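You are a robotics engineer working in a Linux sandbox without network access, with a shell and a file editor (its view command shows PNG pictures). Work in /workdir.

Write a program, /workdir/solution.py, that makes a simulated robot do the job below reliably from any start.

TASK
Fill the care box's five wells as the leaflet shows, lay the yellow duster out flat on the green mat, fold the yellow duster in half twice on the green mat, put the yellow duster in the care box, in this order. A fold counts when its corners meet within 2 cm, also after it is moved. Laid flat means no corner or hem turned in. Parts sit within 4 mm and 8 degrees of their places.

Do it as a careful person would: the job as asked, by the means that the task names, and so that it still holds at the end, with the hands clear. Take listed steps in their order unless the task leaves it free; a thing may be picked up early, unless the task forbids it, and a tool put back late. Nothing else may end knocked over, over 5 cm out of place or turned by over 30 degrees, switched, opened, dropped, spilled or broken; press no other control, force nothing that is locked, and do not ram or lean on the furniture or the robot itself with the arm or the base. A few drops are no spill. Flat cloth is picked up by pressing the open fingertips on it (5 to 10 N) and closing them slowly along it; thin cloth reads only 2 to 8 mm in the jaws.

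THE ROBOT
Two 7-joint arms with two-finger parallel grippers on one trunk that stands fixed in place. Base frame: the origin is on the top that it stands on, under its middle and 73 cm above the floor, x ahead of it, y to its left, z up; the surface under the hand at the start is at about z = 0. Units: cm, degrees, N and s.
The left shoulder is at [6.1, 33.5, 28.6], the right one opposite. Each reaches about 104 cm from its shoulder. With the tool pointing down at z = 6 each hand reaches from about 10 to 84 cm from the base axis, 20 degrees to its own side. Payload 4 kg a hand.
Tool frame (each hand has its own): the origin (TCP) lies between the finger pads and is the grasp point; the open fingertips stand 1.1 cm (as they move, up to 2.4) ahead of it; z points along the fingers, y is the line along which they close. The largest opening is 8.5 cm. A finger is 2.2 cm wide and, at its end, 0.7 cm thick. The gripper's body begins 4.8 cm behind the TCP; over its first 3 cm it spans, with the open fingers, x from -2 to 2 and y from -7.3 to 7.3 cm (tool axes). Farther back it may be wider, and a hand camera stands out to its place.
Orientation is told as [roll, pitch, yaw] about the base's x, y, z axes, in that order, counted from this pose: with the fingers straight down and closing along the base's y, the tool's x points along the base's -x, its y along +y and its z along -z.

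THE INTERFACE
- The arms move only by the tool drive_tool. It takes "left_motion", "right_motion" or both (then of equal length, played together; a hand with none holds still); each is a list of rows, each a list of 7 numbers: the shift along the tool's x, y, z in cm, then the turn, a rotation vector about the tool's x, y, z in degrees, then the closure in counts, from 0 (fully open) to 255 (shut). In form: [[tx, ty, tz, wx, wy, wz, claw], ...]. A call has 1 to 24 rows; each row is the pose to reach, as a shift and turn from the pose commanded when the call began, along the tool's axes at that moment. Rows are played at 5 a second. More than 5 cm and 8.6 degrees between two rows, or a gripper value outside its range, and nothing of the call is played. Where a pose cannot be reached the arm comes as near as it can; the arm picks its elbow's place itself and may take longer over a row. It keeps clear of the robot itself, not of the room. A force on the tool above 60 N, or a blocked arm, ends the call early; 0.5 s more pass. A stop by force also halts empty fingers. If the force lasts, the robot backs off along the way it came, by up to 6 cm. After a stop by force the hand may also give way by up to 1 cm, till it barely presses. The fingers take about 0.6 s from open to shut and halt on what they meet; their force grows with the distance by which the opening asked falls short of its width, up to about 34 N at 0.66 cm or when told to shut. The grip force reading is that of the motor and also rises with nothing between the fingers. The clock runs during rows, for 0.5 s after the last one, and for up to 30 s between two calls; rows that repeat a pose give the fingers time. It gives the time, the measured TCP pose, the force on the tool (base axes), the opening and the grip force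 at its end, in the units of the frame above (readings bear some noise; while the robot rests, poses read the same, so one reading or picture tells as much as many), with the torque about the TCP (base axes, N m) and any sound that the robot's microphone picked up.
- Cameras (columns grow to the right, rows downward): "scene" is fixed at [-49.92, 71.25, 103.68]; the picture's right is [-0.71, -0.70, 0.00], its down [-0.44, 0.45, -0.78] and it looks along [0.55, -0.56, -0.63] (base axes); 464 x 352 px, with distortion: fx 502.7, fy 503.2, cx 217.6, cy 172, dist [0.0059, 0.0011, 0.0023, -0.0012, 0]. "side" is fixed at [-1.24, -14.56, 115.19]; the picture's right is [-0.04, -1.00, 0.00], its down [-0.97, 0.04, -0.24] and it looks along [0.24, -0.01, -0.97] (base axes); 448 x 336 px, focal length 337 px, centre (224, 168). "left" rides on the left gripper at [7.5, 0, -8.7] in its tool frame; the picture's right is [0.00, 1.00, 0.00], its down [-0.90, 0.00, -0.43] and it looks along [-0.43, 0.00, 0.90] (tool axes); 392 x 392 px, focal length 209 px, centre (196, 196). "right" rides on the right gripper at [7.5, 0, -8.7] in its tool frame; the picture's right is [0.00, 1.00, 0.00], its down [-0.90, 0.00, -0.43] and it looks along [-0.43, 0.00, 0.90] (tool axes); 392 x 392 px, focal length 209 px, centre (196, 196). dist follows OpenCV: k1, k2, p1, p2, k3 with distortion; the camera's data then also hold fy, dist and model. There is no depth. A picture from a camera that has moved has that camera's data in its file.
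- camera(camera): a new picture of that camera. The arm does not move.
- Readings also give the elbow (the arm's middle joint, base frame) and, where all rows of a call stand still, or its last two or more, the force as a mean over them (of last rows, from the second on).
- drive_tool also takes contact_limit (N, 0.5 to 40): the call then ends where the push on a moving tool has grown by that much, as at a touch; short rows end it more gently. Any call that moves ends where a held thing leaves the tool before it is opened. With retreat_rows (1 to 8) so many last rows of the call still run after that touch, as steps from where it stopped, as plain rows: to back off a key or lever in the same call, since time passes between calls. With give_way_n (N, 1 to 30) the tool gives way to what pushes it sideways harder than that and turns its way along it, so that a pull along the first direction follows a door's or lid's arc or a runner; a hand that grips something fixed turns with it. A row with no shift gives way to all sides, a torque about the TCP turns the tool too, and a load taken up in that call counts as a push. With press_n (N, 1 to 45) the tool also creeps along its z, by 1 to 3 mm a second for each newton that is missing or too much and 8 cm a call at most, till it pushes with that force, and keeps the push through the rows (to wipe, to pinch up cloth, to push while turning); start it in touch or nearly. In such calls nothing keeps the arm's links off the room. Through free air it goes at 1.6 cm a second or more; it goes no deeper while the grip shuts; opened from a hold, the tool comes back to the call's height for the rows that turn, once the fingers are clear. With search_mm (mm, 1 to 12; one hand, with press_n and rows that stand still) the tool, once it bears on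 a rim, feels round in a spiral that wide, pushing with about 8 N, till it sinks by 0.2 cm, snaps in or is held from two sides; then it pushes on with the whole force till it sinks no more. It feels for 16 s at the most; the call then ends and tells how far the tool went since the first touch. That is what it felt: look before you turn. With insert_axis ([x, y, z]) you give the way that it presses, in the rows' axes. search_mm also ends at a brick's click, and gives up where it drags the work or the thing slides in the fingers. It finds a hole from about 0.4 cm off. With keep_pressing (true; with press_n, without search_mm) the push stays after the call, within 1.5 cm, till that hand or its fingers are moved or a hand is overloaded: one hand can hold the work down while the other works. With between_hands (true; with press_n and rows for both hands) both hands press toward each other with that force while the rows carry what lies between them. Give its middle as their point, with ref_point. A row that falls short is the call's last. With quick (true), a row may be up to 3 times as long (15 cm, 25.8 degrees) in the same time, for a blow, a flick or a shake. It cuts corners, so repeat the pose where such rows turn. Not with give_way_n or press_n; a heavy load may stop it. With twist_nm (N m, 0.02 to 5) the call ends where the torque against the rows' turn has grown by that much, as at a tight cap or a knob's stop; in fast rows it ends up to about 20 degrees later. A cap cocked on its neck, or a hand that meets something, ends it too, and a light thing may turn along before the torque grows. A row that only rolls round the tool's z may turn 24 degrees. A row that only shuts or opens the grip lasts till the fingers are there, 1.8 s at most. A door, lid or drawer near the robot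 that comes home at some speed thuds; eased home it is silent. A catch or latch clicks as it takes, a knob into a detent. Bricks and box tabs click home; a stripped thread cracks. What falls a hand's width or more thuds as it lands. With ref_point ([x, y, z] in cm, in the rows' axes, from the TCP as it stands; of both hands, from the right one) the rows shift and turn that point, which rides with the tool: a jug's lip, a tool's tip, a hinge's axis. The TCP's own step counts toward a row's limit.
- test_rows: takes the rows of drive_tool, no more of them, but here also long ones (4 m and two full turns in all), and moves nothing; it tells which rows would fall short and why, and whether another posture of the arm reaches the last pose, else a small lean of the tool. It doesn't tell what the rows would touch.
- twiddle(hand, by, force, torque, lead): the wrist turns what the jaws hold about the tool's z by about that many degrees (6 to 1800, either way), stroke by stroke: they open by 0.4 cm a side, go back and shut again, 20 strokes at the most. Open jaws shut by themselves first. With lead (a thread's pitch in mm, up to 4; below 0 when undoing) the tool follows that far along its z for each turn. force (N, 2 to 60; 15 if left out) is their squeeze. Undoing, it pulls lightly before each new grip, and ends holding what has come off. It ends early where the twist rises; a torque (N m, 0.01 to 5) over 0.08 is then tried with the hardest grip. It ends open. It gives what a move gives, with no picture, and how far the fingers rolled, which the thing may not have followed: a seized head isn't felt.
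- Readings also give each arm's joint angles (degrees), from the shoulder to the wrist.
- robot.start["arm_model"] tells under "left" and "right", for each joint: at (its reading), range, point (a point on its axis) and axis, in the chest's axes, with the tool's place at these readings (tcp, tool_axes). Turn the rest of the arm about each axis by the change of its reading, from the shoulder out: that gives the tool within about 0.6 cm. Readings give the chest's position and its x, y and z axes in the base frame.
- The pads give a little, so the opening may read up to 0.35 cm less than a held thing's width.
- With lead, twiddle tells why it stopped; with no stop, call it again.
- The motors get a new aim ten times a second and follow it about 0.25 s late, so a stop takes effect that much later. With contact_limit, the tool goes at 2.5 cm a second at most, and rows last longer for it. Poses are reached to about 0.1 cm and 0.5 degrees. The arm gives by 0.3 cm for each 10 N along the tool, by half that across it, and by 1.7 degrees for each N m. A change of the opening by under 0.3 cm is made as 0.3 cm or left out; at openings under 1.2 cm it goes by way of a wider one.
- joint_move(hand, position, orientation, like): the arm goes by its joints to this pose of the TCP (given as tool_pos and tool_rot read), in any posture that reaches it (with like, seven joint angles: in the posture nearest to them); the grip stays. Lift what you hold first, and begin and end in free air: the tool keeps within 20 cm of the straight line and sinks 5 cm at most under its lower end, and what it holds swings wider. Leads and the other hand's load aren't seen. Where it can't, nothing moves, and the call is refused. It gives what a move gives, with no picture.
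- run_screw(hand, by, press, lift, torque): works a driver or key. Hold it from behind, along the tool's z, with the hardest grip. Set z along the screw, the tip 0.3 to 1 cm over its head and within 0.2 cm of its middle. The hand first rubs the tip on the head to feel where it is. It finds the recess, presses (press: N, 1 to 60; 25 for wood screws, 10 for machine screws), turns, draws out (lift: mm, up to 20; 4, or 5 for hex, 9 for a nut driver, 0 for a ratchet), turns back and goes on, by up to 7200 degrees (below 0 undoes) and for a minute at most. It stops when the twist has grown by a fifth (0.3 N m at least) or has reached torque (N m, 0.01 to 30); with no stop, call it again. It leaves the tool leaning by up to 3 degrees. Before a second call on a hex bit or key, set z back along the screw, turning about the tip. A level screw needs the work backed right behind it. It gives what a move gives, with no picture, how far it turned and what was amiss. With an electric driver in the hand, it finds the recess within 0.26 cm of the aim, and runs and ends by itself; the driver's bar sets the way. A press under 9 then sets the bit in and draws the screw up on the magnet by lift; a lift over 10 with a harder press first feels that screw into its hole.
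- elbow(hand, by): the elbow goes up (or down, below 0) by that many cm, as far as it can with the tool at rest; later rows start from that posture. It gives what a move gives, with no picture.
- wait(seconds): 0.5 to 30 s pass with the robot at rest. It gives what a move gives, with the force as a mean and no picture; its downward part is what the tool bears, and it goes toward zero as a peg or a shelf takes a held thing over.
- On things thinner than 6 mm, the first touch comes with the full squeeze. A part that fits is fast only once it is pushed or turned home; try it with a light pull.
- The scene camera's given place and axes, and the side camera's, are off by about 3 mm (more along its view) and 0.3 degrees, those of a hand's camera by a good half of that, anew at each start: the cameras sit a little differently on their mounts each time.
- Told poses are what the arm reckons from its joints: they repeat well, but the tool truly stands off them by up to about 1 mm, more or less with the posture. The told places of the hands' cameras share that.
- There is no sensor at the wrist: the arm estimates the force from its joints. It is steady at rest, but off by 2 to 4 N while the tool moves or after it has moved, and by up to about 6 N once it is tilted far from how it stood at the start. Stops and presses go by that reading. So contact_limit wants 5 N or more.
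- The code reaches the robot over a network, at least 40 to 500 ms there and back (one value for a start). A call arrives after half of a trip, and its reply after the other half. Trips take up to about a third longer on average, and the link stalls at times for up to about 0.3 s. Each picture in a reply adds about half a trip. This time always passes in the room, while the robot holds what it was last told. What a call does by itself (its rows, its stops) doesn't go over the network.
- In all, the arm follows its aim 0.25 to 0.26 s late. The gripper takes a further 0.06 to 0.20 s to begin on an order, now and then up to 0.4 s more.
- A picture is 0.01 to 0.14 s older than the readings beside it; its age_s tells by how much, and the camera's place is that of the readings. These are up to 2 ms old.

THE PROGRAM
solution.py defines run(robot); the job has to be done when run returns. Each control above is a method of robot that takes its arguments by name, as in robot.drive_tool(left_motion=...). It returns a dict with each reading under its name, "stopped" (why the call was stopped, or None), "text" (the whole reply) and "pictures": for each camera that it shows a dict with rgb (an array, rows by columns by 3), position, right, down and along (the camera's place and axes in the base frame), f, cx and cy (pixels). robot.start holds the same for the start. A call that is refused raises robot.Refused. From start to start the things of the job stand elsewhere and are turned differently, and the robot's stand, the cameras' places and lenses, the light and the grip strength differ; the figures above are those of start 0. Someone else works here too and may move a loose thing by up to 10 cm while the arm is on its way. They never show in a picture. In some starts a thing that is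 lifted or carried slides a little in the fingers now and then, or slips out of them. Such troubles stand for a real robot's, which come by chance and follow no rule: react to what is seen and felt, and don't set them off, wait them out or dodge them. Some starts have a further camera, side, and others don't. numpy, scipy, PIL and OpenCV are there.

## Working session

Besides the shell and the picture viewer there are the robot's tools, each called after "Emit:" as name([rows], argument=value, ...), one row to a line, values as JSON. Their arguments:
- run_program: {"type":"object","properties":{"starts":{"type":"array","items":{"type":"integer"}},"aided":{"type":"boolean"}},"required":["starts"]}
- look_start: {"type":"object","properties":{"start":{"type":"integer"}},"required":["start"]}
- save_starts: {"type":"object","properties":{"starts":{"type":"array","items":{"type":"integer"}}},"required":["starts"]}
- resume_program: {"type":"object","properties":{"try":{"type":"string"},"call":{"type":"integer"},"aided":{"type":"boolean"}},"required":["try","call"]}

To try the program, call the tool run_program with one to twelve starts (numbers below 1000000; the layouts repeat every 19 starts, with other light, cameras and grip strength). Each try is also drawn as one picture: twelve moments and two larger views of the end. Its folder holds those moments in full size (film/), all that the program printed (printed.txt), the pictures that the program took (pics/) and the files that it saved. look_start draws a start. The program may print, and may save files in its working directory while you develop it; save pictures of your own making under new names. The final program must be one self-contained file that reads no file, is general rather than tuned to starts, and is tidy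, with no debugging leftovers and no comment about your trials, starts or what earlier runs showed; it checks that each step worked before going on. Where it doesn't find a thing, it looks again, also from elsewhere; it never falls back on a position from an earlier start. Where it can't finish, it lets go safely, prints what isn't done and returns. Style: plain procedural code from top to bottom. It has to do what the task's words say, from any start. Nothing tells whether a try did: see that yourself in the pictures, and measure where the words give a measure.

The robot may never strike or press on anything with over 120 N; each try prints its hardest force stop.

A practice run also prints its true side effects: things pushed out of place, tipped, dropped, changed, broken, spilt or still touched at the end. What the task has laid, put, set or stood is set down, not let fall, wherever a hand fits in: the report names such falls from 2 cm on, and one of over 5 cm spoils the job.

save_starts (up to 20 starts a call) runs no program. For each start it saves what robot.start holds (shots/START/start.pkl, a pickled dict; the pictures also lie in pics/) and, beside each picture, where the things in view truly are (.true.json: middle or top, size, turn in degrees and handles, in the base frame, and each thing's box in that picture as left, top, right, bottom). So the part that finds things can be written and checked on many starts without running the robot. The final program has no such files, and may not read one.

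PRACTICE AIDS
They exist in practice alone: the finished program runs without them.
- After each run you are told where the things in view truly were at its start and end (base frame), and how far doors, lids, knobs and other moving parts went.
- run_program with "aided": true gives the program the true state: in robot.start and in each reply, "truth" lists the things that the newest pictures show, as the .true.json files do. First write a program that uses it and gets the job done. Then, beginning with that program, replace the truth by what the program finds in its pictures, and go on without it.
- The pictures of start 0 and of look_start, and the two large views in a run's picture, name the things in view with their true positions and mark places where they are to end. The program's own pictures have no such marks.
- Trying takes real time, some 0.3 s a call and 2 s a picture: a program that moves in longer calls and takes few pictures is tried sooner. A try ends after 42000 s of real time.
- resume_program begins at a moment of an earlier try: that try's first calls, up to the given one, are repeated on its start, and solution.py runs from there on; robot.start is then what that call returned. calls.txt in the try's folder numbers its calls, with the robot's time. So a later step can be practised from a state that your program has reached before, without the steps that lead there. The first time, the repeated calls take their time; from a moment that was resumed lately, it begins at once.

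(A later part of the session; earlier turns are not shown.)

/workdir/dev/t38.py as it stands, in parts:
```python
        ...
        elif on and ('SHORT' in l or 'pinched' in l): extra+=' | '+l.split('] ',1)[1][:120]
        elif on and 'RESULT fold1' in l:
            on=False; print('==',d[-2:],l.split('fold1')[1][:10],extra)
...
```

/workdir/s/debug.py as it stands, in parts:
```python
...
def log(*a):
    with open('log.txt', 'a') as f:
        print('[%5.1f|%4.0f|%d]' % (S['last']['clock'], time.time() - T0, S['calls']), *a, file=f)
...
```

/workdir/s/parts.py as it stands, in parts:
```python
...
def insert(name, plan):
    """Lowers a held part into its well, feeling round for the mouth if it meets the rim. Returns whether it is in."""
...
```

View /workdir/v/a.png

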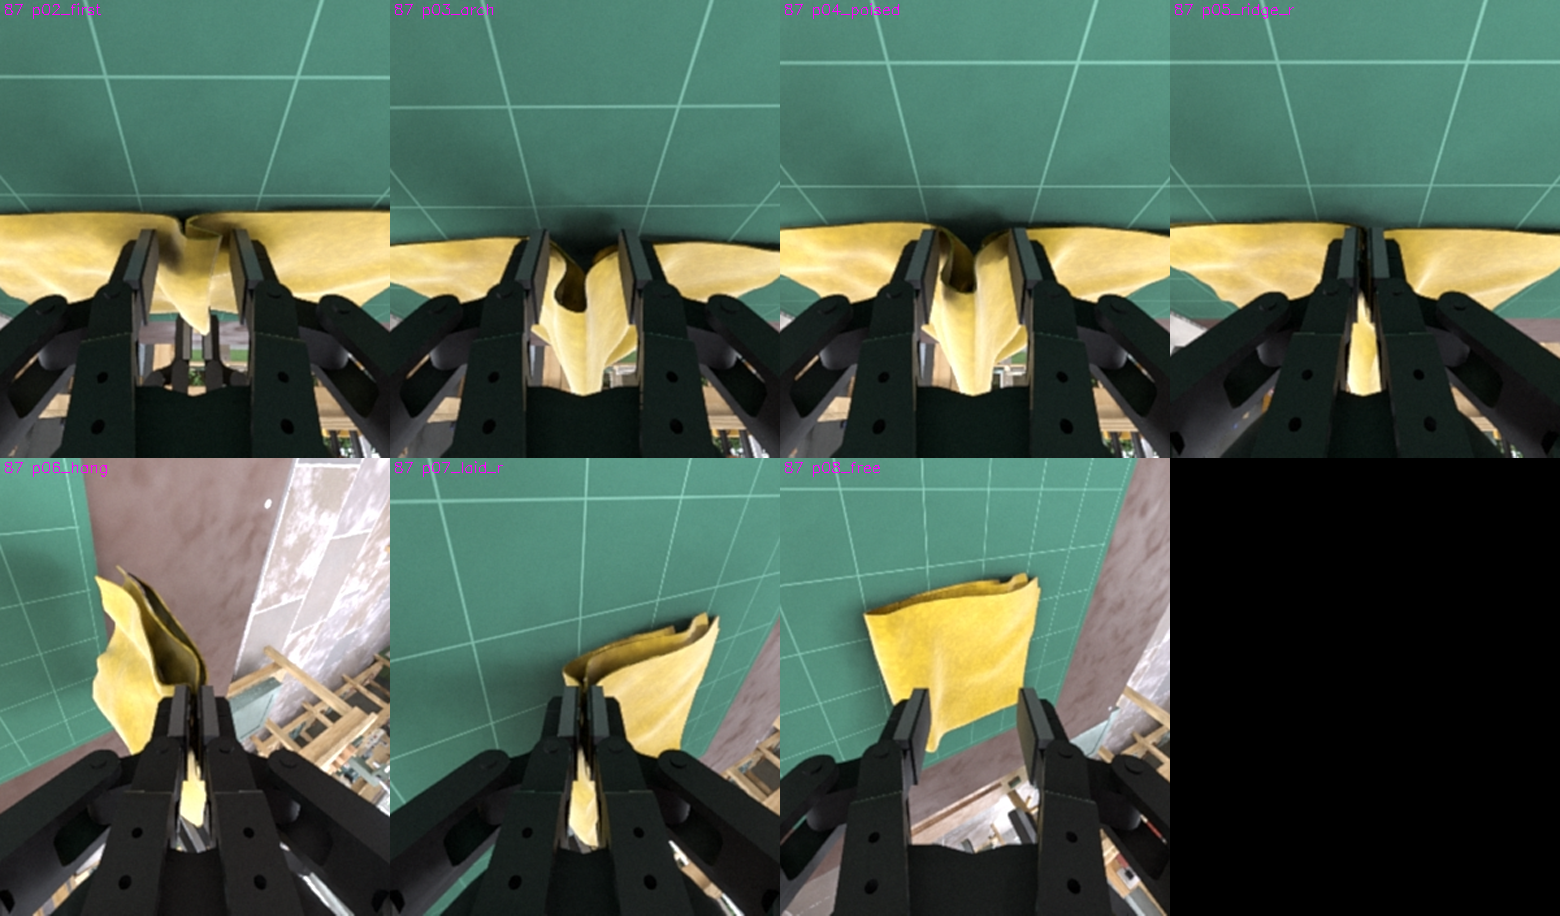

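```bash
cd /workdir; cat > dev/t48.py <<'E'
import sys,glob,re,ast,numpy as np
np.set_printoptions(precision=1,suppress=True,linewidth=220,sign=' ',floatmode='fixed')
def rows(pats):
  for pat in pats.split('+'):
   for d in sorted(glob.glob('runs/'+pat+'*'),key=lambda d:int(d.split('start')[1])):
    T=None; n=d.split('start')[1]
    for l in open(d+'/log.txt'):
        m=re.search(r'\] (\w+) duster (\[\[.*\]\])',l)
        if m:
            C=np.array(ast.literal_eval(m.group(2))); t=m.group(1)
            if t in('op','smooth','ironed'): T=None; flat=C
            elif t=='fold1': T={'fold1':C,'g':[],'flat':flat}
            elif T is not None: T[t]=C
        if T is None: continue
        m=re.search(r'GAPS (\[.*?\])',l)
        if m: T['g'].append(ast.literal_eval(m.group(1)))
        m=re.search(r'\] area (.*)',l)
        if m: T['area']=m.group(1)
        m=re.search(r'RESULT (fold2) .*, (\S+)\]',l)
        if m:
            C=T['fold1']; F=T['flat']; near=np.argsort(F[:,0])[:2]; o=np.argsort(-C[:,1]); L,R=o[:2],o[2:]
            try: o=[int([k for k in L if k in near][0]),int([k for k in L if k not in near][0]),int([k for k in R if k not in near][0]),int([k for k in R if k in near][0])]
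            except IndexError: continue
            yield pat,n,{k:(v[o] if isinstance(v,np.ndarray) else v) for k,v in T.items()}
def mx(F): return max(np.linalg.norm(a-b) for a in F for b in F)
if __name__=='__main__':
  G=[]
  for pat,n,T in rows(sys.argv[1]):
    F=T['fold2']; m=F-F.mean(axis=0); f1=T['fold1']
    print(pat,'%3s %4.1f'%(n,mx(F)),'y',m[:,1],'x',m[:,0],'z',F[:,2],'f1',(f1[1]-f1[0])[:2],(f1[2]-f1[3])[:2],'z',f1[[0,3],2],T['area'],[g[1] for g in T['g']],T['g'][-1][0] if T['g'] else '')
    if mx(F)<3.2: G.append(m)
  G=np.array(G); M=G.mean(axis=0); np.set_printoptions(precision=2); print(len(G),'mean\n',M.T,'\nsd\n',G.std(axis=0).T)
  print('raw',np.sort([mx(F) for F in G]).round(1))
  for name,modes in (('xoff',[(0,[1,1,-1,-1])]),('xoff+f1',[(0,[1,1,-1,-1]),(0,[1,-1,-1,1])]),('+yoff',[(0,[1,1,-1,-1]),(0,[1,-1,-1,1]),(1,[1,1,-1,-1])])):
    H=G.copy()
    for ax,v in modes:
        v=np.array(v)/2; H[:,:,ax]-=(M[:,ax]@v)*v
    print(name,np.sort([mx(F) for F in H]).round(1), 'flat z',np.sort([mx(F[:,:2]) for F in H]).round(1))
E
python3 dev/t48.py 044+045+046+047
```

```text
044  38 12.8 y [ 0.3  4.8 -0.8 -4.1] x [ 1.0  5.1 -1.8 -4.1] z [ 2.5  0.3  0.3  0.8] f1 [ 0.5  1.3] [ 0.6 -0.1] z [ 2.6  0.7] 306 sides, cuts [16.5 18.1 20.1 19.8] [1.4 3.5 4.4 0.5] [0.36, 0.29] 0.29
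044  39  1.5 y [-0.5  0.4  0.5 -0.3] x [-0.7  0.0  0.4  0.2] z [ 0.3  0.3  0.3  0.3] f1 [ 0.3 -0.1] [ 0.2 -0.1] z [ 0.3  0.3] 271 sides, cuts [16.5 16.7 16.8 16.1] [0.9 1.  0.6 0.3] [0.44, 0.44] 0.4
044  40 11.1 y [-3.4  2.7  2.5 -1.7] x [-5.1  4.2  4.2 -3.5] z [ 0.9  0.5  0.3  0.8] f1 [ 0.5  0.4] [ 0.6  0.1] z [ 0.9  0.4] 304 sides, cuts [21.3 21.6 16.  14.7] [4.6 1.6 0.1 0.5] [1.12, 1.12] 0.53
044  41  2.1 y [-0.6  0.3  0.7 -0.4] x [-0.6 -0.5  1.0  0.2] z [ 0.6  0.5  0.5  0.4] f1 [ 0.2  0.3] [ 0.3  0.1] z [ 0.4  0.4] 261 sides, cuts [16.1 16.5 16.7 15.6] [1.  0.3 0.7 0.1] [0.59, 0.53] 0.56
044  44  2.1 y [ 0.2  0.7  0.1 -0.9] x [-0.1  0.6 -0.1 -0.4] z [ 0.9  1.3  0.3  0.3] f1 [-0.3 -0.2] [ 0.5  0.0] z [ 0.8  0.3] 257 sides, cuts [16.3 15.8 16.1 16.1] [0.2 0.7 0.1 0.5] [0.45, 0.45] 0.53
044  45  3.4 y [-0.3  1.2  1.0 -1.9] x [-1.2 -0.3  0.3  1.0] z [ 1.1  1.0  0.3  0.5] f1 [ 0.6  0.6] [ 0.9  0.1] z [ 0.5  0.3] 267 sides, cuts [16.4 16.3 17.2 15.8] [1.  1.2 0.2 0.5] [0.39, 0.39] 0.45
044  47 14.5 y [-0.9  1.0  0.8 -0.9] x [-6.9  4.7  7.5 -5.2] z [ 0.4  0.3  0.3  0.3] f1 [ 1.5 -2.5] [ 3.7 -2.6] z [ 0.3  0.4] 331 sides, cuts [23.1 26.3 14.4 16.5] [7.7 0.1 0.2 0.8] [0.26, 0.26] 0.26
044  48  2.0 y [ 0.1  0.4  0.6 -1.2] x [-0.6  0.2  0.4 -0.1] z [ 1.7  1.3  0.3  1.1] f1 [ 0.6 -0.4] [ 0.4 -0.4] z [ 1.1  0.3] 261 sides, cuts [16.2 16.2 16.5 15.8] [0.2 0.5 0.2 0.2] [0.48, 0.45] 0.45
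045  57  5.2 y [ 0.7  1.0  1.0 -2.7] x [-1.1 -1.1 -0.4  2.5] z [ 0.6  0.3  0.3  0.3] f1 [ 0.2  0.4] [ 0.6  0.1] z [ 0.3  0.5] 261 sides, cuts [16.4 16.2 16.3 15.8] [0.5 0.6 0.3 0.2] [0.51, 0.43] 0.51
045  58  1.9 y [-0.7  0.7  0.4 -0.3] x [ 0.0 -0.4  0.3 -0.1] z [ 1.7  0.5  0.4  0.4] f1 [ 0.2  0.9] [ 0.2  0.1] z [ 1.2  0.4] 261 sides, cuts [16.1 15.9 16.6 15.9] [0.4 0.2 0.4 0. ] [0.65, 0.53] 0.35
045  59  2.3 y [-0.6  0.2  0.7 -0.4] x [-0.6 -0.9  1.3  0.2] z [ 0.7  0.7  0.5  0.3] f1 [ 0.2  0.7] [ 0.5  0.0] z [ 0.8  0.6] 259 sides, cuts [16.2 16.4 16.4 15.6] [1.2 0.2 0.7 0.1] [0.48, 0.44] 0.52
045  59  3.0 y [-0.7  0.4  0.8 -0.6] x [-0.7 -0.8  1.7 -0.1] z [ 1.2  0.4  0.3  0.3] f1 [ 0.4  0.8] [ 0.5  0.7] z [ 0.7  0.3] 257 sides, cuts [16.1 16.2 16.5 15.3] [1.3 0.4 0.2 0.1] [0.48, 0.44] 0.4
045  60  2.7 y [-0.2  0.6  0.5 -1.0] x [ 0.0  1.2 -0.3 -0.9] z [ 0.6  0.7  0.3  0.3] f1 [ 0.4 -0.5] [ 0.7 -0.4] z [ 0.4  0.5] 247 sides, cuts [16.  15.  16.1 15.8] [0.5 0.6 0.4 0.1] [0.41, 0.41] 0.48
045  60 24.9 y [ 12.1  12.4 -12.4 -12.1] x [-1.6 -1.3  1.3  1.4] z [ 0.9  0.9  0.5  0.7] f1 [ 0.2  0.4] [ 0.5  0.1] z [ 0.4  0.7] 290 sides, cuts [23.9 17.7 16.4 16.5] [1.6 1.  0.1 5.3] [0.15] 0.32
045  61  4.6 y [-1.8  0.7  0.9  0.3] x [-1.6 -1.1  2.1  0.6] z [ 0.3  0.3  0.7  0.5] f1 [ 0.9  0.6] [ 0.6  0.7] z [ 0.7  0.3] 264 sides, cuts [16.5 18.3 16.2 14.9] [2.2 1.2 0.2 0.3] [0.51, 0.41] 0.44
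045  61  4.3 y [ 0.9  1.0  0.4 -2.3] x [-0.9 -0.7  0.2  1.4] z [ 1.9  1.3  0.3  0.3] f1 [ 0.4  0.2] [ 0.5  0.4] z [ 0.9  0.6] 255 sides, cuts [16.1 16.  16.  15.5] [0.3 0.2 0.1 0.1] [0.51, 0.48] 0.37
045  62 23.3 y [ 11.8  11.2 -11.5 -11.3] x [ 0.2  0.2 -0.1 -0.4] z [ 0.8  0.6  0.3  0.3] f1 [ 0.3 -0.5] [ 1.0 -0.4] z [ 0.6  0.3] 382 sides, cuts [25.7 15.4 23.3 16. ] [0.6 0.2 0.2 1.1] [0.24] 0.49
045  63  2.8 y [ 0.3  0.7  0.5 -1.5] x [ 0.2 -0.8  0.7 -0.0] z [ 3.3  0.7  1.0  1.8] f1 [-0.4  1.2] [ 0.8  0.7] z [ 1.9  0.3] 258 sides, cuts [16.3 15.7 16.5 15.8] [0.3 1.  0.2 0.3] [0.47, 0.44] 0.51
045  64 27.6 y [ 13.7  13.7 -13.9 -13.5] x [-0.5 -0.2  0.5  0.2] z [ 0.9  0.7  0.3  0.7] f1 [ 0.7 -0.2] [ 0.6 -0.2] z [ 0.7  0.7] 413 sides, cuts [25.8 15.6 27.3 15.7] [0.1 0.7 0.8 0.1] [] 
045  64  1.8 y [-0.1  0.8  0.4 -1.0] x [-0.5 -0.0  0.6 -0.0] z [ 1.1  0.5  0.3  0.3] f1 [ 0.5  0.2] [ 0.5  0.0] z [ 0.8  0.4] 269 sides, cuts [16.7 16.4 16.8 15.8] [0.4 0.8 0.3 0.3] [0.45, 0.45] 0.4
045  65  1.7 y [-0.4  0.4  0.6 -0.6] x [-0.5 -0.4  0.9 -0.1] z [ 0.8  0.5  0.6  0.4] f1 [ 0.7  0.3] [ 0.7  0.1] z [ 0.3  0.3] 265 sides, cuts [16.4 16.4 16.7 15.7] [0.6 0.5 0.3 0.2] [0.81, 0.47, 0.43] 0.53
045  65 10.9 y [-3.4 -2.2  3.4  2.1] x [-3.3 -5.0  3.3  5.0] z [ 0.5  0.9  0.3  0.4] f1 [ 0.3  0.6] [ 0.9  0.1] z [ 0.6  0.7] 275 sides, cuts [18.1 21.6 15.  14.9] [2.1 3.  0.1 1.2] [0.37, 0.37] 0.4
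045  66  1.7 y [ 0.3  0.1  0.6 -1.1] x [-0.1 -0.3  0.4  0.0] z [ 1.1  1.0  0.3  0.3] f1 [ 0.3  0.4] [ 0.2  0.0] z [ 0.4  0.5] 250 sides, cuts [16.  15.6 15.9 15.6] [0.4 0.4 0.2 0.1] [0.49, 0.45] 0.53
045  67  2.1 y [-0.8  0.5  0.7 -0.4] x [-0.5 -0.4  0.9  0.0] z [ 0.9  0.5  0.3  0.4] f1 [ 0.6  0.8] [ 0.4  0.3] z [ 0.3  0.4] 254 sides, cuts [15.9 15.8 16.5 15.7] [0.3 0.3 0.4 0. ] [0.6, 0.47] 0.36
045  68 10.2 y [ 1.3  4.9 -2.8 -3.4] x [-0.4  4.3 -2.2 -1.6] z [ 0.3  0.4  0.4  0.9] f1 [ 0.8  0.4] [ 0.7  0.7] z [ 0.6  0.4] 260 sides, cuts [18.9 14.8 17.7 15.8] [2.  2.5 0.8 1. ] [0.47, 0.47] 0.47
045  68  2.1 y [ 0.6  0.7  0.1 -1.3] x [-0.2  0.2  0.2 -0.2] z [ 1.0  0.3  0.3  0.5] f1 [ 2.8 -1.7] [ 0.9 -0.1] z [ 0.3  0.3] 250 sides, cuts [15.7 15.7 16.5 15.3] [0.4 0.6 0.3 0. ] [0.39, 0.39] 0.47
046  69  3.8 y [ 0.9  0.9  0.3 -2.0] x [-0.6 -0.4  0.1  0.9] z [ 2.2  1.8  0.9  0.3] f1 [ 0.2 -0.2] [ 0.5 -0.6] z [ 1.4  0.5] 259 sides, cuts [16.7 16.1 16.5 15.1] [0.7 0.8 0.1 0.1] [0.49, 0.49] 0.49
046  70  2.5 y [-0.7  1.0  0.6 -0.9] x [-0.8  0.5  0.2  0.1] z [ 1.5  0.3  0.3  0.3] f1 [ 0.5  0.0] [ 0.3 -0.3] z [ 1.2  0.3] 260 sides, cuts [16.1 15.9 16.8 16.1] [0.5 1.6 0.5 0.3] [0.59, 0.36] 0.56
046  71  1.5 y [-0.1  0.6  0.4 -0.8] x [-0.7  0.5  0.3 -0.0] z [ 0.4  0.4  0.3  0.3] f1 [ 0.9 -0.3] [ 0.5 -0.2] z [ 0.3  0.5] 263 sides, cuts [16.7 15.7 16.9 15.9] [1.  0.7 0.5 0.1] [0.45, 0.45] 0.45
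046  72  1.4 y [-0.2  0.5  0.4 -0.5] x [ 0.1 -0.6  0.8 -0.2] z [ 1.1  0.6  0.6  0.3] f1 [ 0.5  0.3] [ 0.7  0.2] z [ 1.0  0.5] 252 sides, cuts [15.9 15.7 16.4 15.4] [0.5 0.3 0.4 0.1] [0.47, 0.44] 0.61
046  73  2.5 y [-0.3  0.6  0.5 -0.7] x [ 0.2 -0.2  0.5 -0.3] z [ 2.6  0.7  0.3  0.3] f1 [-0.1  1.0] [ 0.2  0.2] z [ 2.4  0.4] 252 sides, cuts [16.  15.5 16.4 15.5] [0.2 0.4 0.3 0.1] [0.49, 0.46] 0.53
046  74  2.7 y [-1.0  0.9  1.0 -1.0] x [-0.2 -0.2  1.1 -0.6] z [ 0.5  0.4  0.4  0.3] f1 [ 0.3  1.1] [ 0.5  0.4] z [ 0.4  0.4] 263 sides, cuts [16.1 16.  17.  15.8] [0.2 0.8 0.2 0.2] [0.48, 0.43] 0.55
046  75 20.2 y [  9.7  10.1 -10.1  -9.8] x [ 0.9  0.7 -0.6 -0.9] z [ 0.8  0.3  0.3  0.4] f1 [ 0.6  0.2] [ 0.5 -0.2] z [ 0.7  0.3] 286 sides, cuts [15.6 15.2 21.4 17.3] [0.1 1.4 2.6 0.1] [0.33] 0.36
046  76  1.2 y [ 0.1  0.5  0.1 -0.7] x [ 0.3 -0.4  0.4 -0.4] z [ 0.7  0.5  0.4  0.4] f1 [-0.2  0.5] [ 0.5 -0.2] z [ 0.5  0.4] 250 sides, cuts [16.  15.7 16.1 15.5] [0.2 0.5 0.2 0.1] [0.43, 0.43] 0.49
046  77  2.3 y [-0.9  0.8  0.8 -0.7] x [-0.4 -0.1  0.9 -0.2] z [ 1.1  0.4  0.3  0.4] f1 [ 0.2  0.7] [ 0.6  0.2] z [ 0.5  0.3] 261 sides, cuts [16.1 15.9 17.  15.9] [0.4 1.  0.5 0.4] [0.88, 0.71, 0.54] 0.37
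046  78 16.7 y [ 8.3  8.2 -8.2 -8.4] x [-0.2 -0.1  0.2  0.1] z [ 0.5  0.3  0.3  0.4] f1 [ 1.1 -0.2] [ 0.7  0.3] z [ 0.5  0.3] 255 sides, cuts [16.4 16.9 16.1 14.7] [0.8 1.  0.2 0.2] [0.32] 0.32
046  79  2.5 y [-1.0  1.1  0.9 -0.9] x [-0.4 -0.5  1.1 -0.0] z [ 0.8  0.5  0.4  0.3] f1 [ 0.5  0.7] [ 0.5  0.5] z [ 0.4  0.3] 264 sides, cuts [15.8 16.4 17.6 15.5] [1.  0.6 0.7 0.1] [1.15, 1.2, 0.43, 0.41] 0.53
046  80  1.8 y [-0.1  0.8  0.1 -0.9] x [-0.1 -0.4  0.5  0.1] z [ 1.3  0.9  0.6  0.5] f1 [ 0.3  0.5] [ 0.6  0.3] z [ 0.9  0.3] 254 sides, cuts [15.9 16.4 16.2 15.4] [0.8 0.4 0.4 0.1] [0.64, 0.6] 0.48
047  90  1.6 y [-0.3  0.5  0.4 -0.7] x [ 0.0 -0.4  0.7 -0.4] z [ 0.9  0.8  0.4  0.4] f1 [ 0.4  0.4] [ 0.5  0.5] z [ 0.4  0.3] 254 sides, cuts [15.9 15.8 16.7 15.5] [0.7 0.5 0.5 0.3] [0.43] 0.48
24 mean
 [[-0.30 -0.18  0.62 -0.15]
 [-0.32  0.59  0.51 -0.79]
 [ 0.47 -0.03 -0.24 -0.20]] 
sd
 [[ 0.33  0.50  0.43  0.26]
 [ 0.43  0.23  0.25  0.31]
 [ 0.42  0.28  0.22  0.16]]
raw [ 1.20  1.40  1.50  1.50  1.60  1.70  1.70  1.80  1.80  1.90  2.00  2.10  2.10  2.10  2.10  2.30  2.30  2.50  2.50  2.50  2.70  2.70  2.80  3.00]
xoff [ 1.20  1.40  1.50  1.60  1.60  1.70  1.70  1.70  1.70  1.90  1.90  1.90  1.90  2.00  2.10  2.20  2.20  2.40  2.50  2.50  2.60  2.70  2.80  3.10] flat z [ 1.20  1.30  1.40  1.40  1.50  1.60  1.60  1.70  1.70  1.70  1.70  1.80  1.90  1.90  1.90  1.90  2.10  2.20  2.20  2.20  2.20  2.40  2.70  3.00]
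xoff+f1 [ 1.00  1.30  1.40  1.40  1.50  1.50  1.50  1.70  1.70  1.80  1.80  1.80  1.90  2.00  2.00  2.10  2.10  2.20  2.30  2.30  2.40  2.50  2.70  3.00] flat z [ 1.00  1.30  1.30  1.30  1.40  1.40  1.50  1.50  1.60  1.60  1.70  1.70  1.80  1.80  1.80  1.80  1.90  1.90  2.10  2.10  2.20  2.30  2.40  2.70]
+yoff [ 1.30  1.30  1.30  1.30  1.40  1.40  1.50  1.60  1.70  1.70  1.80  1.90  1.90  2.00  2.00  2.00  2.20  2.30  2.30  2.40  2.50  2.50  2.60  3.00] flat z [ 1.20  1.30  1.30  1.30  1.30  1.30  1.40  1.50  1.50  1.60  1.70  1.70  1.70  1.80  1.80  1.80  1.90  1.90  2.00  2.10  2.20  2.30  2.40  2.50]
```

```bash
cd /workdir; cat > dev/t49.py <<'E'
import sys; sys.path.insert(0,'dev')
from t48 import *
for pat in sys.argv[1].split('+'):
  for d in sorted(glob.glob('runs/'+pat+'*'),key=lambda d:int(d.split('start')[1])):
    hist=[]
    for l in open(d+'/log.txt'):
        m=re.search(r'\] (\w+) duster (\[\[.*\]\])',l)
        if m: hist.append((m.group(1),np.array(ast.literal_eval(m.group(2)))))
        m=re.search(r'LAY span (\S+) to (\d+)',l)
        if m: hist.append(('L'+m.group(2),None))
        if 'RESULT fold1' in l:
            H=[h for h in hist if h[0] in('op','smooth','ironed','fold1') or h[1] is None]
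            F=[h for h in H if h[0] in('op','smooth','ironed')][-1][1]; c=F.mean(axis=0)
            o=[int(np.argmax((F-c)[:,:2]@v)) for v in ([-1,1],[1,1],[1,-1],[-1,-1])]
            print(pat,d.split('start')[1],' '.join(t if C is None else t[:2]+str(C[o,2]).replace(' ',',').replace(',,',',').replace('[,','[') for t,C in H[-6:]))
            hist=[]
E
python3 dev/t49.py 045+046+047+051; grep -h IRON runs/046*/log.txt
```

```text
045 57 op[0.3,0.4,1.2,0.3] L180 op[0.3,2.0,1.1,0.5] sm[0.3,1.3,0.6,0.3] sm[0.3,1.3,0.7,0.4] fo[0.3,0.3,0.3,0.5]
045 58 L0 op[0.3,0.3,0.7,0.3] L0 op[1.9,1.1,0.4,0.3] sm[0.9,0.6,0.7,0.3] fo[1.2,0.3,0.3,0.4]
045 59 L0 op[0.3,0.3,0.3,0.4] L180 op[0.3,0.3,0.4,0.5] sm[0.6,0.3,0.5,0.5] fo[0.8,0.7,0.3,0.6]
045 59 L0 op[0.3,0.5,0.3,0.3] L180 op[0.7,0.8,0.3,0.3] sm[0.5,0.7,0.3,0.3] fo[0.7,0.3,0.3,0.3]
045 60 L180 op[0.3,0.3,0.3,0.8] L0 op[0.4,1.1,0.3,0.3] sm[0.3,0.3,0.3,0.3] fo[0.4,0.3,0.6,0.5]
045 60 L180 op[0.4,0.3,0.3,0.3] L0 op[0.3,0.3,0.3,0.3] sm[0.3,0.3,0.3,0.3] fo[0.4,0.4,0.5,0.7]
045 61 L0 op[0.5,0.3,0.3,0.3] sm[0.3,0.5,0.3,0.3] sm[0.3,0.5,0.3,0.3] sm[0.3,0.7,0.3,0.3] fo[0.7,0.3,0.3,0.3]
045 61 L0 op[0.5,0.5,0.3,0.8] L180 op[0.4,0.6,0.3,0.3] sm[0.3,0.4,0.3,0.3] fo[0.9,0.6,0.5,0.6]
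045 62 L0 op[0.5,0.5,1.6,0.3] L0 op[0.3,0.4,2.6,0.3] sm[0.3,0.3,1.6,0.3] fo[0.6,0.4,0.3,0.3]
045 63 L0 op[1.4,0.3,1.3,0.6] L180 op[1.2,1.2,1.3,0.3] sm[1.5,0.8,1.1,0.3] fo[1.9,0.3,0.3,0.3]
045 64 L0 op[0.3,1.0,0.3,1.8] L0 op[0.3,0.8,0.4,1.1] sm[0.3,0.3,0.3,1.2] fo[0.3,1.7,0.3,1.1]
045 64 L180 op[0.3,0.3,0.4,0.3] L0 op[0.3,0.5,0.4,0.5] sm[0.3,0.3,0.3,0.4] fo[0.3,2.0,0.3,0.6]
045 64 L180 op[0.3,0.3,1.4,0.3] L0 op[0.3,0.6,1.3,0.4] sm[0.3,0.3,0.9,0.5] fo[0.7,0.5,0.3,0.7]
045 64 L0 op[1.2,0.3,0.3,0.3] L180 op[0.5,0.3,0.3,0.3] sm[0.7,0.3,0.3,0.3] fo[0.8,0.3,0.3,0.4]
045 65 L180 op[0.3,0.7,1.7,0.3] L0 op[0.3,0.6,0.9,0.3] sm[0.3,0.6,0.7,0.3] fo[0.3,0.3,0.3,0.3]
045 65 L0 op[0.3,1.6,0.3,0.7] L180 op[0.3,0.3,0.3,0.5] sm[0.3,0.3,0.3,0.5] fo[0.6,0.8,0.6,0.7]
045 66 L180 op[0.4,0.3,0.3,0.3] L0 op[0.3,0.3,0.3,0.3] sm[0.3,0.3,0.3,0.3] fo[0.4,0.5,0.3,0.5]
045 67 L180 op[0.3,0.3,0.3,0.3] L0 op[0.3,0.3,0.4,0.3] sm[0.3,0.3,0.5,0.3] fo[0.3,0.3,0.3,0.4]
045 68 L0 op[0.3,1.2,0.3,0.3] sm[0.3,0.7,0.3,0.3] sm[0.3,0.7,0.3,0.3] sm[0.3,0.8,0.3,0.3] fo[0.6,0.3,0.3,0.4]
045 68 op[0.7,1.4,0.4,0.3] L0 op[0.3,1.5,0.3,0.3] sm[0.4,0.8,0.3,0.4] sm[0.4,0.8,0.3,0.3] fo[0.3,0.3,0.7,0.5]
045 68 op[0.3,1.6,0.1,0.3] L0 op[0.3,1.6,0.3,0.3] sm[0.1,1.5,0.1,0.3] sm[0.3,1.6,0.3,0.3] fo[0.3,0.3,0.3,0.3]
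046 69 sm[0.2,0.1,0.2,1.7] sm[0.1,0.1,0.2,0.7] L180 op[1.8,0.3,0.4,0.3] sm[0.6,0.3,0.4,0.3] fo[1.4,1.1,0.3,0.5]
046 70 sm[0.3,0.9,0.1,0.4] L180 op[1.1,1.2,0.5,0.3] sm[0.8,1.0,0.1,0.1] sm[0.5,1.0,0.3,0.3] fo[1.2,0.3,0.3,0.3]
046 71 sm[0.3,1.0,0.2,0.4] sm[0.3,1.0,0.3,0.3] ir[0.3,0.9,0.4,0.4] sm[0.3,1.1,0.3,0.4] sm[0.3,1.0,0.4,0.3] fo[0.3,0.3,0.3,0.5]
046 72 L0 op[0.7,1.2,0.7,1.4] L0 op[0.7,1.6,0.9,0.3] sm[0.6,0.7,0.7,0.3] fo[1.0,0.3,0.3,0.5]
046 73 op[2.5,0.3,0.3,0.3] L180 op[3.0,0.3,0.3,0.3] sm[1.9,0.3,0.3,0.3] ir[2.0,0.3,0.3,0.3] fo[2.4,0.6,0.3,0.4]
046 74 op[0.5,0.5,1.7,0.4] L0 op[0.3,0.3,0.6,0.3] sm[0.3,0.3,1.1,0.3] ir[0.3,0.3,1.4,0.3] fo[0.4,0.3,0.3,0.4]
046 75 op[0.4,0.3,0.3,0.3] sm[0.5,0.3,0.2,0.3] sm[0.5,0.1,0.1,0.3] sm[0.5,0.3,0.3,0.3] sm[0.5,0.3,0.3,0.3] fo[0.7,0.3,0.3,0.3]
046 76 L180 op[0.3,0.7,1.8,1.1] L180 op[0.3,0.3,0.3,0.3] sm[0.3,0.3,0.3,0.3] fo[0.5,0.3,0.3,0.4]
046 77 L0 op[0.3,0.3,0.3,0.3] L180 op[0.3,0.3,0.3,0.3] sm[0.3,0.3,0.3,0.3] fo[0.5,0.3,0.3,0.3]
046 78 op[0.3,0.3,1.0,0.3] sm[0.5,0.3,1.0,0.3] ir[0.6,0.3,2.0,0.3] sm[0.5,0.3,0.8,0.1] sm[0.3,0.3,1.2,0.3] fo[0.5,0.3,0.3,0.3]
046 79 op[0.4,0.3,0.9,0.3] L0 op[0.3,0.4,1.1,0.3] sm[0.3,0.3,1.2,0.3] ir[0.3,0.3,1.1,0.3] fo[0.4,0.3,0.3,0.3]
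046 80 sm[1.2,0.3,1.3,0.3] sm[0.7,0.3,1.0,0.3] ir[0.7,0.3,0.9,0.3] sm[0.8,0.1,0.9,0.3] sm[0.7,0.3,0.9,0.3] fo[0.9,0.4,0.3,0.3]
047 81 L180 op[0.3,0.3,1.0,0.3] L180 op[0.4,0.9,0.6,0.3] sm[0.3,0.6,0.4,0.3] fo[0.5,0.3,0.4,0.5]
047 81 op[0.3,0.4,1.2,0.9] L180 op[0.3,1.0,2.2,1.2] sm[0.3,0.9,2.7,1.0] sm[0.3,0.7,1.5,1.1] fo[0.4,0.3,0.3,1.4]
047 82 L0 op[0.3,0.3,0.3,0.4] L180 op[0.3,0.3,0.3,0.3] sm[0.3,0.3,0.3,0.3] fo[0.5,0.3,0.3,0.3]
047 82 L0 op[0.5,0.4,0.4,0.5] L180 op[1.4,0.3,0.3,0.4] sm[0.8,0.3,0.3,0.3] fo[0.9,0.4,0.3,0.3]
047 83 L180 op[0.3,1.4,2.0,0.4] sm[0.3,1.4,1.5,0.3] sm[0.3,1.4,1.5,0.3] sm[0.3,1.6,1.4,0.3] fo[0.3,0.3,0.3,0.3]
047 83 L180 op[0.3,1.3,1.4,0.3] sm[0.3,1.4,1.3,0.3] fo[0.3,0.3,0.3,0.7]
047 84 L0 op[0.3,0.3,0.7,0.5] L180 op[2.1,0.3,1.1,1.4] sm[0.3,0.3,0.6,1.1] fo[0.5,0.5,0.3,1.2]
047 85 op[0.3,0.3,0.5,1.1] L0 op[0.3,0.3,0.3,0.4] sm[0.3,0.3,0.3,0.3] sm[0.3,0.3,0.3,0.3] fo[0.4,0.3,0.3,0.6]
047 85 L180 op[2.7,1.0,0.3,0.3] sm[1.7,1.0,0.3,0.3] sm[1.5,1.0,0.3,0.3] sm[1.5,0.8,0.3,0.3] fo[1.8,0.3,0.3,0.3]
047 86 sm[0.3,0.3,0.5,0.4] sm[0.3,0.3,0.4,0.3] L180 op[0.3,2.2,0.5,0.3] sm[0.6,1.4,0.4,0.3] fo[1.0,0.3,0.6,0.5]
047 87 op[0.3,0.3,0.3,0.5] L0 op[0.3,0.1,0.3,0.6] sm[0.3,0.1,0.2,0.6] sm[0.3,0.3,0.3,0.6] fo[0.4,0.3,0.8,1.0]
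047 87 op[0.6,0.3,1.3,0.3] L0 op[0.3,0.4,0.3,0.3] sm[0.3,0.1,0.3,0.3] sm[0.3,0.3,0.4,0.3] fo[0.5,0.5,0.3,0.4]
047 88 L0 op[0.3,0.3,0.3,1.2] L180 op[0.5,0.3,0.6,0.5] sm[0.3,0.3,0.5,0.6] fo[0.4,0.4,0.3,0.7]
047 89 sm[0.3,0.3,0.3,0.3] sm[0.3,0.3,0.3,0.3] L180 op[0.5,0.3,0.3,0.3] sm[0.3,0.3,0.3,0.3] fo[0.3,0.3,1.5,0.9]
047 90 L0 op[1.6,1.0,0.3,0.3] L180 op[1.3,0.3,0.8,0.3] sm[1.0,0.3,0.7,0.3] fo[1.1,0.3,0.3,0.4]
047 90 L0 op[0.4,0.3,0.3,0.3] L180 op[0.3,0.3,1.1,0.4] sm[0.3,0.3,1.0,0.3] fo[0.4,0.3,0.3,0.3]
047 91 L0 op[0.3,0.5,0.3,0.3] L180 op[0.3,0.3,0.7,0.3] sm[0.3,0.3,0.6,0.3] fo[0.4,0.5,0.3,0.5]
047 92 L180 op[0.3,0.9,0.3,0.4] L0 op[0.6,0.4,0.6,0.3] sm[0.6,0.3,0.3,0.3] fo[1.0,0.3,0.3,0.3]
047 92 L180 op[0.4,0.7,0.3,0.3] sm[0.4,0.6,0.3,0.3] fo[0.8,0.4,0.3,0.4]
051 93 op[0.4,0.2,0.3,0.3] L180 op[1.5,0.4,0.3,0.3] sm[1.2,0.3,0.3,0.3] sm[1.2,0.3,0.3,0.3] fo[1.4,0.3,0.3,0.4]
051 93 L180 op[0.4,0.3,0.5,0.5] L0 op[0.3,0.3,0.8,0.3] sm[0.3,0.3,0.7,0.3] fo[0.4,0.3,0.3,0.3]
051 94 op[0.3,0.7,0.3,0.8] L0 op[0.3,0.5,0.3,0.4] sm[0.3,0.5,0.1,0.4] sm[0.3,0.5,0.3,0.3] fo[0.4,0.3,0.3,0.3]
051 95 L180 op[0.3,0.1,0.3,0.3] L180 op[0.3,0.3,0.3,0.3] sm[0.5,0.3,0.3,0.3] fo[0.6,0.7,0.3,0.3]
051 95 L180 op[2.0,0.3,0.7,0.3] sm[1.6,0.3,0.5,0.3] sm[1.8,0.3,0.5,0.3] sm[1.8,0.3,0.4,0.3] fo[2.0,0.5,0.5,0.5]
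051 96 L180 op[0.3,0.1,3.1,0.3] L180 op[0.3,0.3,2.1,0.8] sm[0.3,0.3,1.4,0.3] fo[0.5,0.3,0.3,0.3]
051 96 op[1.0,0.3,2.4,0.6] L180 op[1.2,0.3,1.0,0.3] sm[0.9,0.3,0.9,0.3] sm[0.8,0.3,0.9,0.3] fo[1.5,1.1,0.4,0.6]
051 97 L180 op[2.3,0.3,1.1,1.6] L0 op[2.2,1.0,0.7,0.3] sm[1.7,0.7,1.0,0.3] fo[1.9,0.3,0.3,0.3]
051 97 L0 op[2.0,0.4,0.9,0.3] sm[1.9,0.3,1.2,0.3] sm[1.9,0.3,0.7,0.3] sm[1.8,0.5,0.9,0.3] fo[2.1,0.3,0.3,0.6]
051 98 L0 op[0.3,0.3,0.3,0.3] L180 op[0.3,0.3,0.9,0.3] sm[0.3,0.3,0.6,0.3] fo[0.6,0.5,0.3,0.3]
051 99 op[0.5,0.3,0.3,0.3] L180 op[0.3,0.5,0.4,0.6] sm[0.6,0.4,0.2,0.6] sm[0.6,0.4,0.3,0.7] fo[0.6,0.3,0.6,1.0]
051 100 op[0.7,0.3,1.0,0.6] sm[0.8,1.3,0.6,0.6] sm[0.8,1.2,0.9,0.7] sm[1.0,1.0,0.6,0.6] sm[1.0,0.9,0.8,0.6] fo[2.0,0.8,0.3,1.0]
051 101 op[0.5,2.5,0.4,0.3] L180 op[0.3,0.3,3.4,0.3] sm[0.5,0.3,3.4,0.3] sm[0.5,0.3,2.8,0.3] fo[0.6,0.3,0.3,0.3]
051 101 L0 op[1.8,0.3,0.9,0.3] L180 op[1.6,0.3,0.9,0.3] sm[1.0,0.3,0.5,0.3] fo[1.2,0.9,0.3,0.6]
051 102 L180 op[0.4,0.3,0.3,0.3] L180 op[0.4,0.7,0.4,0.3] sm[0.4,0.6,0.4,0.3] fo[0.6,0.3,0.3,0.4]
051 102 L180 op[0.7,2.2,0.4,0.3] L180 op[0.3,2.2,0.3,0.3] sm[0.3,1.7,0.3,0.4] fo[0.4,0.3,0.3,0.4]
051 103 op[0.3,0.4,0.4,0.3] sm[0.3,0.3,0.4,0.3] sm[0.3,0.3,0.4,0.3] sm[0.3,0.3,0.6,0.1] sm[0.3,0.3,0.5,0.3] fo[0.4,0.3,0.3,0.4]
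051 103 op[0.8,0.3,0.6,0.5] L0 op[1.0,0.3,0.3,1.8] sm[0.7,0.1,0.3,1.6] sm[0.6,0.3,0.3,1.5] fo[1.0,1.5,0.5,1.9]
051 104 op[0.3,0.1,0.3,0.6] L0 op[0.5,0.3,0.6,0.8] sm[0.5,0.3,0.2,0.6] sm[0.5,0.3,0.4,0.6] fo[0.7,0.3,0.3,0.6]
051 104 op[0.3,0.3,0.3,0.3] L0 op[1.3,0.3,0.3,0.3] sm[1.1,0.1,0.1,0.3] sm[1.1,0.3,0.3,0.4] fo[1.2,0.3,0.6,0.7]
[382.8|1626|214] IRON 1 [55.8 44.6  1. ] [57.5, 45.7, 0.9]
[556.2|3066|281] IRON 3 [22.9 40.1  1.9] [21.1, 41.7, 2.0]
[360.2|1650|211] IRON 1 [57.3  2.9  1.1] [59.6, 1.0, 1.4]
[324.6|1634|183] IRON 2 [54.2  3.2  1. ] [56.4, 0.9, 2.0]
[409.7|2081|219] IRON 3 [55.3  6.2  1.2] [57.0, 5.0, 1.1]
[407.7|2038|216] IRON 3 [56.4 20.5  1. ] [57.7, 19.0, 0.9]
```

```bash
cd /workdir; grep -n "lay_way(on_mat" bak/s_04*/fold.py bak/s_05*/fold.py; grep -n "def lay_way" -A3 bak/s_044/cloth.py bak/s_045/cloth.py bak/s_046/cloth.py bak/s_047/cloth.py| grep return; python3 - <<'E'
import sys; sys.path.insert(0,'dev')
from t48 import *
for pat,n,T in rows('044+045+046+047+051'):
    if 'hang' in T and mx(T['fold2'])<6:
        F=T['hang']; print(pat,n,'%.1f'%mx(T['fold2']),'z',F[:,2],'y',F[:,1]-F[:,1].mean(),'x',F[:,0]-F[:,0].mean(),'fin y',T['fold2'][:,1]-T['fold2'][:,1].mean(), 'laid-free %.1f'%np.abs(T['laid']-T['fold2']).max())
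E
```

```text
bak/s_044/fold.py:48:    middle, places = at(left + right, 0) / 2, lay_way(on_mat(4.6, -10), -90, 13.8, 26)
bak/s_045/fold.py:48:    middle, places = at(left + right, 0) / 2, lay_way(on_mat(4.6, -10), -90, 13.8, 26)
bak/s_045b/fold.py:46:    middle, places = at(left + right, 0) / 2, lay_way(on_mat(4.6, -10), -90, 13.8, 26)
bak/s_046/fold.py:32:    middle, places = at(left + right, 0) / 2, lay_way(on_mat(4.6, -1), -90, 12.8, 21)
bak/s_047/fold.py:32:    middle, places = at(left + right, 0) / 2, lay_way(on_mat(4.6, -1), -90, 12.8, 21)
bak/s_050/fold.py:32:    middle, places = at(left + right, 0) / 2, lay_way(on_mat(4.6, -1), -90, 12.8, 21)
bak/s_044/cloth.py-302-    return [at(end - s * way(toward), z) for s, z in ((run, length + 2.5), (run - 1, length + 0.9), (run - 9, length - 1.5), (3.5, 2.6), (0, 1.1))]
bak/s_045/cloth.py-302-    return [at(end - s * way(toward), z) for s, z in ((run, length + 2.5), (run - 1, length + 0.9), (run - 9, length - 1.5), (3.5, 2.6), (0, 1.1))]
bak/s_046/cloth.py-302-    return [at(end - s * way(toward), z) for s, z in ((run, length + 2.5), (run - 1, length + 0.9), (run - 9, length - 1.5), (3.5, 2.6), (0, 1.1))]
bak/s_047/cloth.py-303-    return [at(end - s * way(toward), z) for s, z in ((run, length + 2.5), (run - 1, length + 0.9), (run - 9, length - 1.5), (3.5, 2.6), (0, 1.1))]
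044 39 1.5 z [ 5.0  3.9  3.2  3.6] y [ 1.4 -0.1 -0.6 -0.8] x [-0.8  0.5 -0.2  0.5] fin y [-0.5  0.4  0.5 -0.3] laid-free 0.1
044 41 2.1 z [ 5.2  3.7  3.1  3.2] y [ 0.5  1.0 -0.5 -1.1] x [-0.7 -0.3  0.6  0.4] fin y [-0.6  0.3  0.7 -0.4] laid-free 0.1
044 44 2.1 z [ 4.4  3.8  3.8  4.2] y [ 0.6  1.4 -1.0 -0.9] x [ 0.0  0.7 -0.4 -0.4] fin y [ 0.2  0.7  0.1 -0.9] laid-free 0.0
044 45 3.4 z [ 4.8  2.8  2.9  4.5] y [ 2.4  0.3 -1.3 -1.3] x [-0.8  0.1  0.5  0.2] fin y [-0.3  1.2  1.0 -1.9] laid-free 0.1
044 48 2.0 z [ 5.7  4.8  3.8  5.1] y [ 2.8  0.1 -1.5 -1.3] x [-0.4  0.1  0.2  0.0] fin y [ 0.1  0.4  0.6 -1.2] laid-free 0.1
045 57 5.2 z [ 5.8  5.1  4.3  4.4] y [ 3.3  0.6 -0.7 -3.3] x [-0.0 -0.5 -0.2  0.9] fin y [ 0.7  1.0  1.0 -2.7] laid-free 0.1
045 58 1.9 z [ 6.9  4.7  4.1  4.1] y [ 1.6  0.3 -0.4 -1.5] x [-1.0 -1.0  0.6  1.4] fin y [-0.7  0.7  0.4 -0.3] laid-free 0.1
045 59 2.3 z [ 6.8  5.1  4.0  4.1] y [ 1.6  1.2 -1.1 -1.8] x [-0.7 -0.8  0.8  0.6] fin y [-0.6  0.2  0.7 -0.4] laid-free 0.3
045 59 3.0 z [ 7.7  5.8  5.1  5.3] y [ 2.8  2.0 -1.3 -3.5] x [-0.8 -0.6  0.9  0.4] fin y [-0.7  0.4  0.8 -0.6] laid-free 0.2
045 60 2.7 z [ 7.0  5.7  5.3  5.4] y [ 2.7  1.3 -0.7 -3.3] x [-0.1  1.1 -1.3  0.3] fin y [-0.2  0.6  0.5 -1.0] laid-free 0.2
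045 61 4.6 z [ 7.4  4.7  4.0  3.8] y [ 1.8  1.8 -1.8 -1.9] x [-0.8 -0.8  0.7  0.8] fin y [-1.8  0.7  0.9  0.3] laid-free 0.2
045 61 4.3 z [ 6.8  5.5  5.2  5.2] y [ 1.9  2.1 -1.7 -2.5] x [-0.8  0.3  0.5 -0.0] fin y [ 0.9  1.0  0.4 -2.3] laid-free 0.4
045 63 2.8 z [ 6.7  4.5  4.4  4.6] y [ 4.0 -0.0 -1.7 -2.3] x [ 0.8 -0.9  0.6 -0.4] fin y [ 0.3  0.7  0.5 -1.5] laid-free 0.4
045 64 1.8 z [ 6.0  4.3  4.3  5.0] y [ 2.6  1.3 -1.7 -2.1] x [-1.1 -0.3  1.0  0.5] fin y [-0.1  0.8  0.4 -1.0] laid-free 0.1
045 65 1.7 z [ 6.9  5.3  4.4  4.5] y [ 2.0  0.2 -0.9 -1.5] x [-0.4 -1.0  0.9  0.4] fin y [-0.4  0.4  0.6 -0.6] laid-free 0.3
045 66 1.7 z [ 6.1  5.2  4.2  4.7] y [ 0.9  1.1 -0.8 -1.0] x [-0.0 -0.1  0.3 -0.0] fin y [ 0.3  0.1  0.6 -1.1] laid-free 0.2
045 67 2.1 z [ 8.2  5.8  5.0  4.7] y [ 1.4  1.3 -0.9 -1.7] x [-1.0 -0.4  0.7  0.6] fin y [-0.8  0.5  0.7 -0.4] laid-free 0.2
045 68 2.1 z [ 5.8  5.5  6.0  6.5] y [ 3.0  1.2 -2.3 -2.0] x [ 0.7  1.3 -0.9 -1.1] fin y [ 0.6  0.7  0.1 -1.3] laid-free 0.3
046 69 3.8 z [ 5.6  4.9  4.0  4.8] y [ 2.3  1.8 -1.7 -2.4] x [-0.8 -0.1  0.2  0.6] fin y [ 0.9  0.9  0.3 -2.0] laid-free 0.5
046 70 2.5 z [ 5.8  3.6  3.0  3.9] y [ 1.4 -0.2 -0.3 -0.8] x [-1.1  0.2  0.2  0.8] fin y [-0.7  1.0  0.6 -0.9] laid-free 0.1
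046 71 1.5 z [ 5.1  4.0  3.4  4.3] y [ 2.1  1.4  0.3 -4.0] x [-0.5  0.4 -0.1  0.4] fin y [-0.1  0.6  0.4 -0.8] laid-free 0.2
046 72 1.4 z [ 4.0  3.1  2.9  3.0] y [ 1.2  0.4 -0.7 -1.0] x [ 0.4 -0.7  0.5 -0.1] fin y [-0.2  0.5  0.4 -0.5] laid-free 0.2
046 73 2.5 z [ 5.9  3.9  3.8  4.3] y [ 2.7  0.5 -1.2 -2.0] x [ 0.6 -0.2  0.1 -0.6] fin y [-0.3  0.6  0.5 -0.7] laid-free 0.1
046 74 2.7 z [ 6.1  3.4  3.2  4.0] y [ 0.7  0.7 -0.8 -0.6] x [-0.4 -0.0  0.6 -0.0] fin y [-1.0  0.9  1.0 -1.0] laid-free 0.1
046 76 1.2 z [ 4.9  3.6  3.7  3.8] y [ 1.0  0.4 -0.4 -1.0] x [-0.0 -0.0  0.0  0.0] fin y [ 0.1  0.5  0.1 -0.7] laid-free 0.1
046 77 2.3 z [ 6.2  3.9  3.7  4.0] y [ 1.3  0.7 -0.7 -1.2] x [-0.8 -0.4  1.0  0.1] fin y [-0.9  0.8  0.8 -0.7] laid-free 0.2
046 79 2.5 z [ 6.9  3.7  3.6  3.2] y [ 1.2  1.2 -0.8 -1.6] x [-0.9 -0.5  0.6  0.9] fin y [-1.0  1.1  0.9 -0.9] laid-free 0.1
046 80 1.8 z [ 7.3  5.6  5.2  4.8] y [ 1.6  1.7  0.0 -3.3] x [-0.1 -0.0  0.5 -0.2] fin y [-0.1  0.8  0.1 -0.9] laid-free 0.2
047 90 1.6 z [ 5.5  4.1  3.9  4.2] y [ 1.5  0.8 -0.8 -1.7] x [ 0.4 -0.2  0.2 -0.5] fin y [-0.3  0.5  0.4 -0.7] laid-free 0.1
051 93 1.7 z [ 4.3  3.2  2.4  3.4] y [ 3.1  0.7 -1.6 -2.1] x [ 0.8 -0.3 -0.2 -0.4] fin y [-0.2  0.7  0.3 -0.7] laid-free 0.2
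051 95 5.1 z [ 4.1  2.0  2.7  3.4] y [ 2.8  1.4 -1.9 -2.2] x [-0.1  0.5  0.3 -0.7] fin y [-0.2  1.5  1.1 -2.5] laid-free 0.1
051 95 4.2 z [ 5.9  4.7  1.2  1.7] y [ 1.2  0.9  0.1 -2.1] x [ 1.0  0.3  0.1 -1.4] fin y [-2.2 -1.1  1.9  1.3] laid-free 0.4
051 96 3.8 z [ 5.7  3.8  3.2  3.3] y [ 0.2  0.6  0.3 -1.0] x [-0.9 -0.7  1.0  0.6] fin y [-0.9  0.8  1.3 -1.1] laid-free 0.2
051 97 3.8 z [ 7.8  5.6  5.3  4.8] y [ 0.8  0.3  0.6 -1.8] x [-1.1 -0.5  0.9  0.6] fin y [-1.2  0.3  0.7  0.4] laid-free 0.8
051 97 4.0 z [ 6.1  2.5  2.9  3.6] y [ 2.9  1.1 -0.5 -3.4] x [ 0.3 -0.1 -0.0 -0.1] fin y [-1.1  1.7  1.1 -1.6] laid-free 0.2
051 98 2.1 z [ 7.0  5.7  5.0  4.6] y [ 2.7  1.2 -0.9 -2.9] x [-0.7 -0.5 -0.5  1.8] fin y [ 0.1  0.6  0.5 -1.3] laid-free 0.4
051 99 4.1 z [ 3.0  0.3  0.5  2.3] y [ 2.5 -0.0 -1.5 -1.0] x [ 0.6 -0.2 -0.2 -0.2] fin y [ 0.1  1.4 -0.2 -1.3] laid-free 0.3
051 100 5.0 z [ 7.3  6.0  1.4  3.7] y [ 3.2  1.2 -1.2 -3.2] x [-0.8 -0.4  0.8  0.5] fin y [-1.7 -0.8  2.6 -0.0] laid-free 0.3
051 101 2.8 z [ 6.0  3.8  4.4  3.3] y [ 2.6  0.6 -0.5 -2.5] x [-1.3 -1.2  2.9 -0.3] fin y [-0.3  1.6 -0.2 -1.1] laid-free 0.7
051 102 4.0 z [ 8.0  6.5  2.7  3.1] y [ 3.4 -0.2 -1.4 -1.8] x [-0.6  0.2 -0.0  0.5] fin y [-2.0 -1.3  1.9  1.3] laid-free 0.1
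051 103 1.3 z [ 6.5  6.0  4.6  4.9] y [ 0.6  0.9 -0.8 -0.8] x [ 0.1 -0.9  0.6  0.1] fin y [-0.1  0.2  0.4 -0.6] laid-free 1.4
051 104 2.3 z [ 5.8  3.4  2.6  4.5] y [ 1.7  0.7 -1.6 -0.8] x [-0.8  0.0  1.3 -0.6] fin y [-0.8  1.1  0.8 -1.0] laid-free 0.1
051 104 2.0 z [ 6.5  5.6  4.8  4.8] y [ 1.8  1.1 -0.4 -2.6] x [-0.5 -0.6  0.5  0.5] fin y [-0.4  0.5  0.6 -0.8] laid-free 0.6
```

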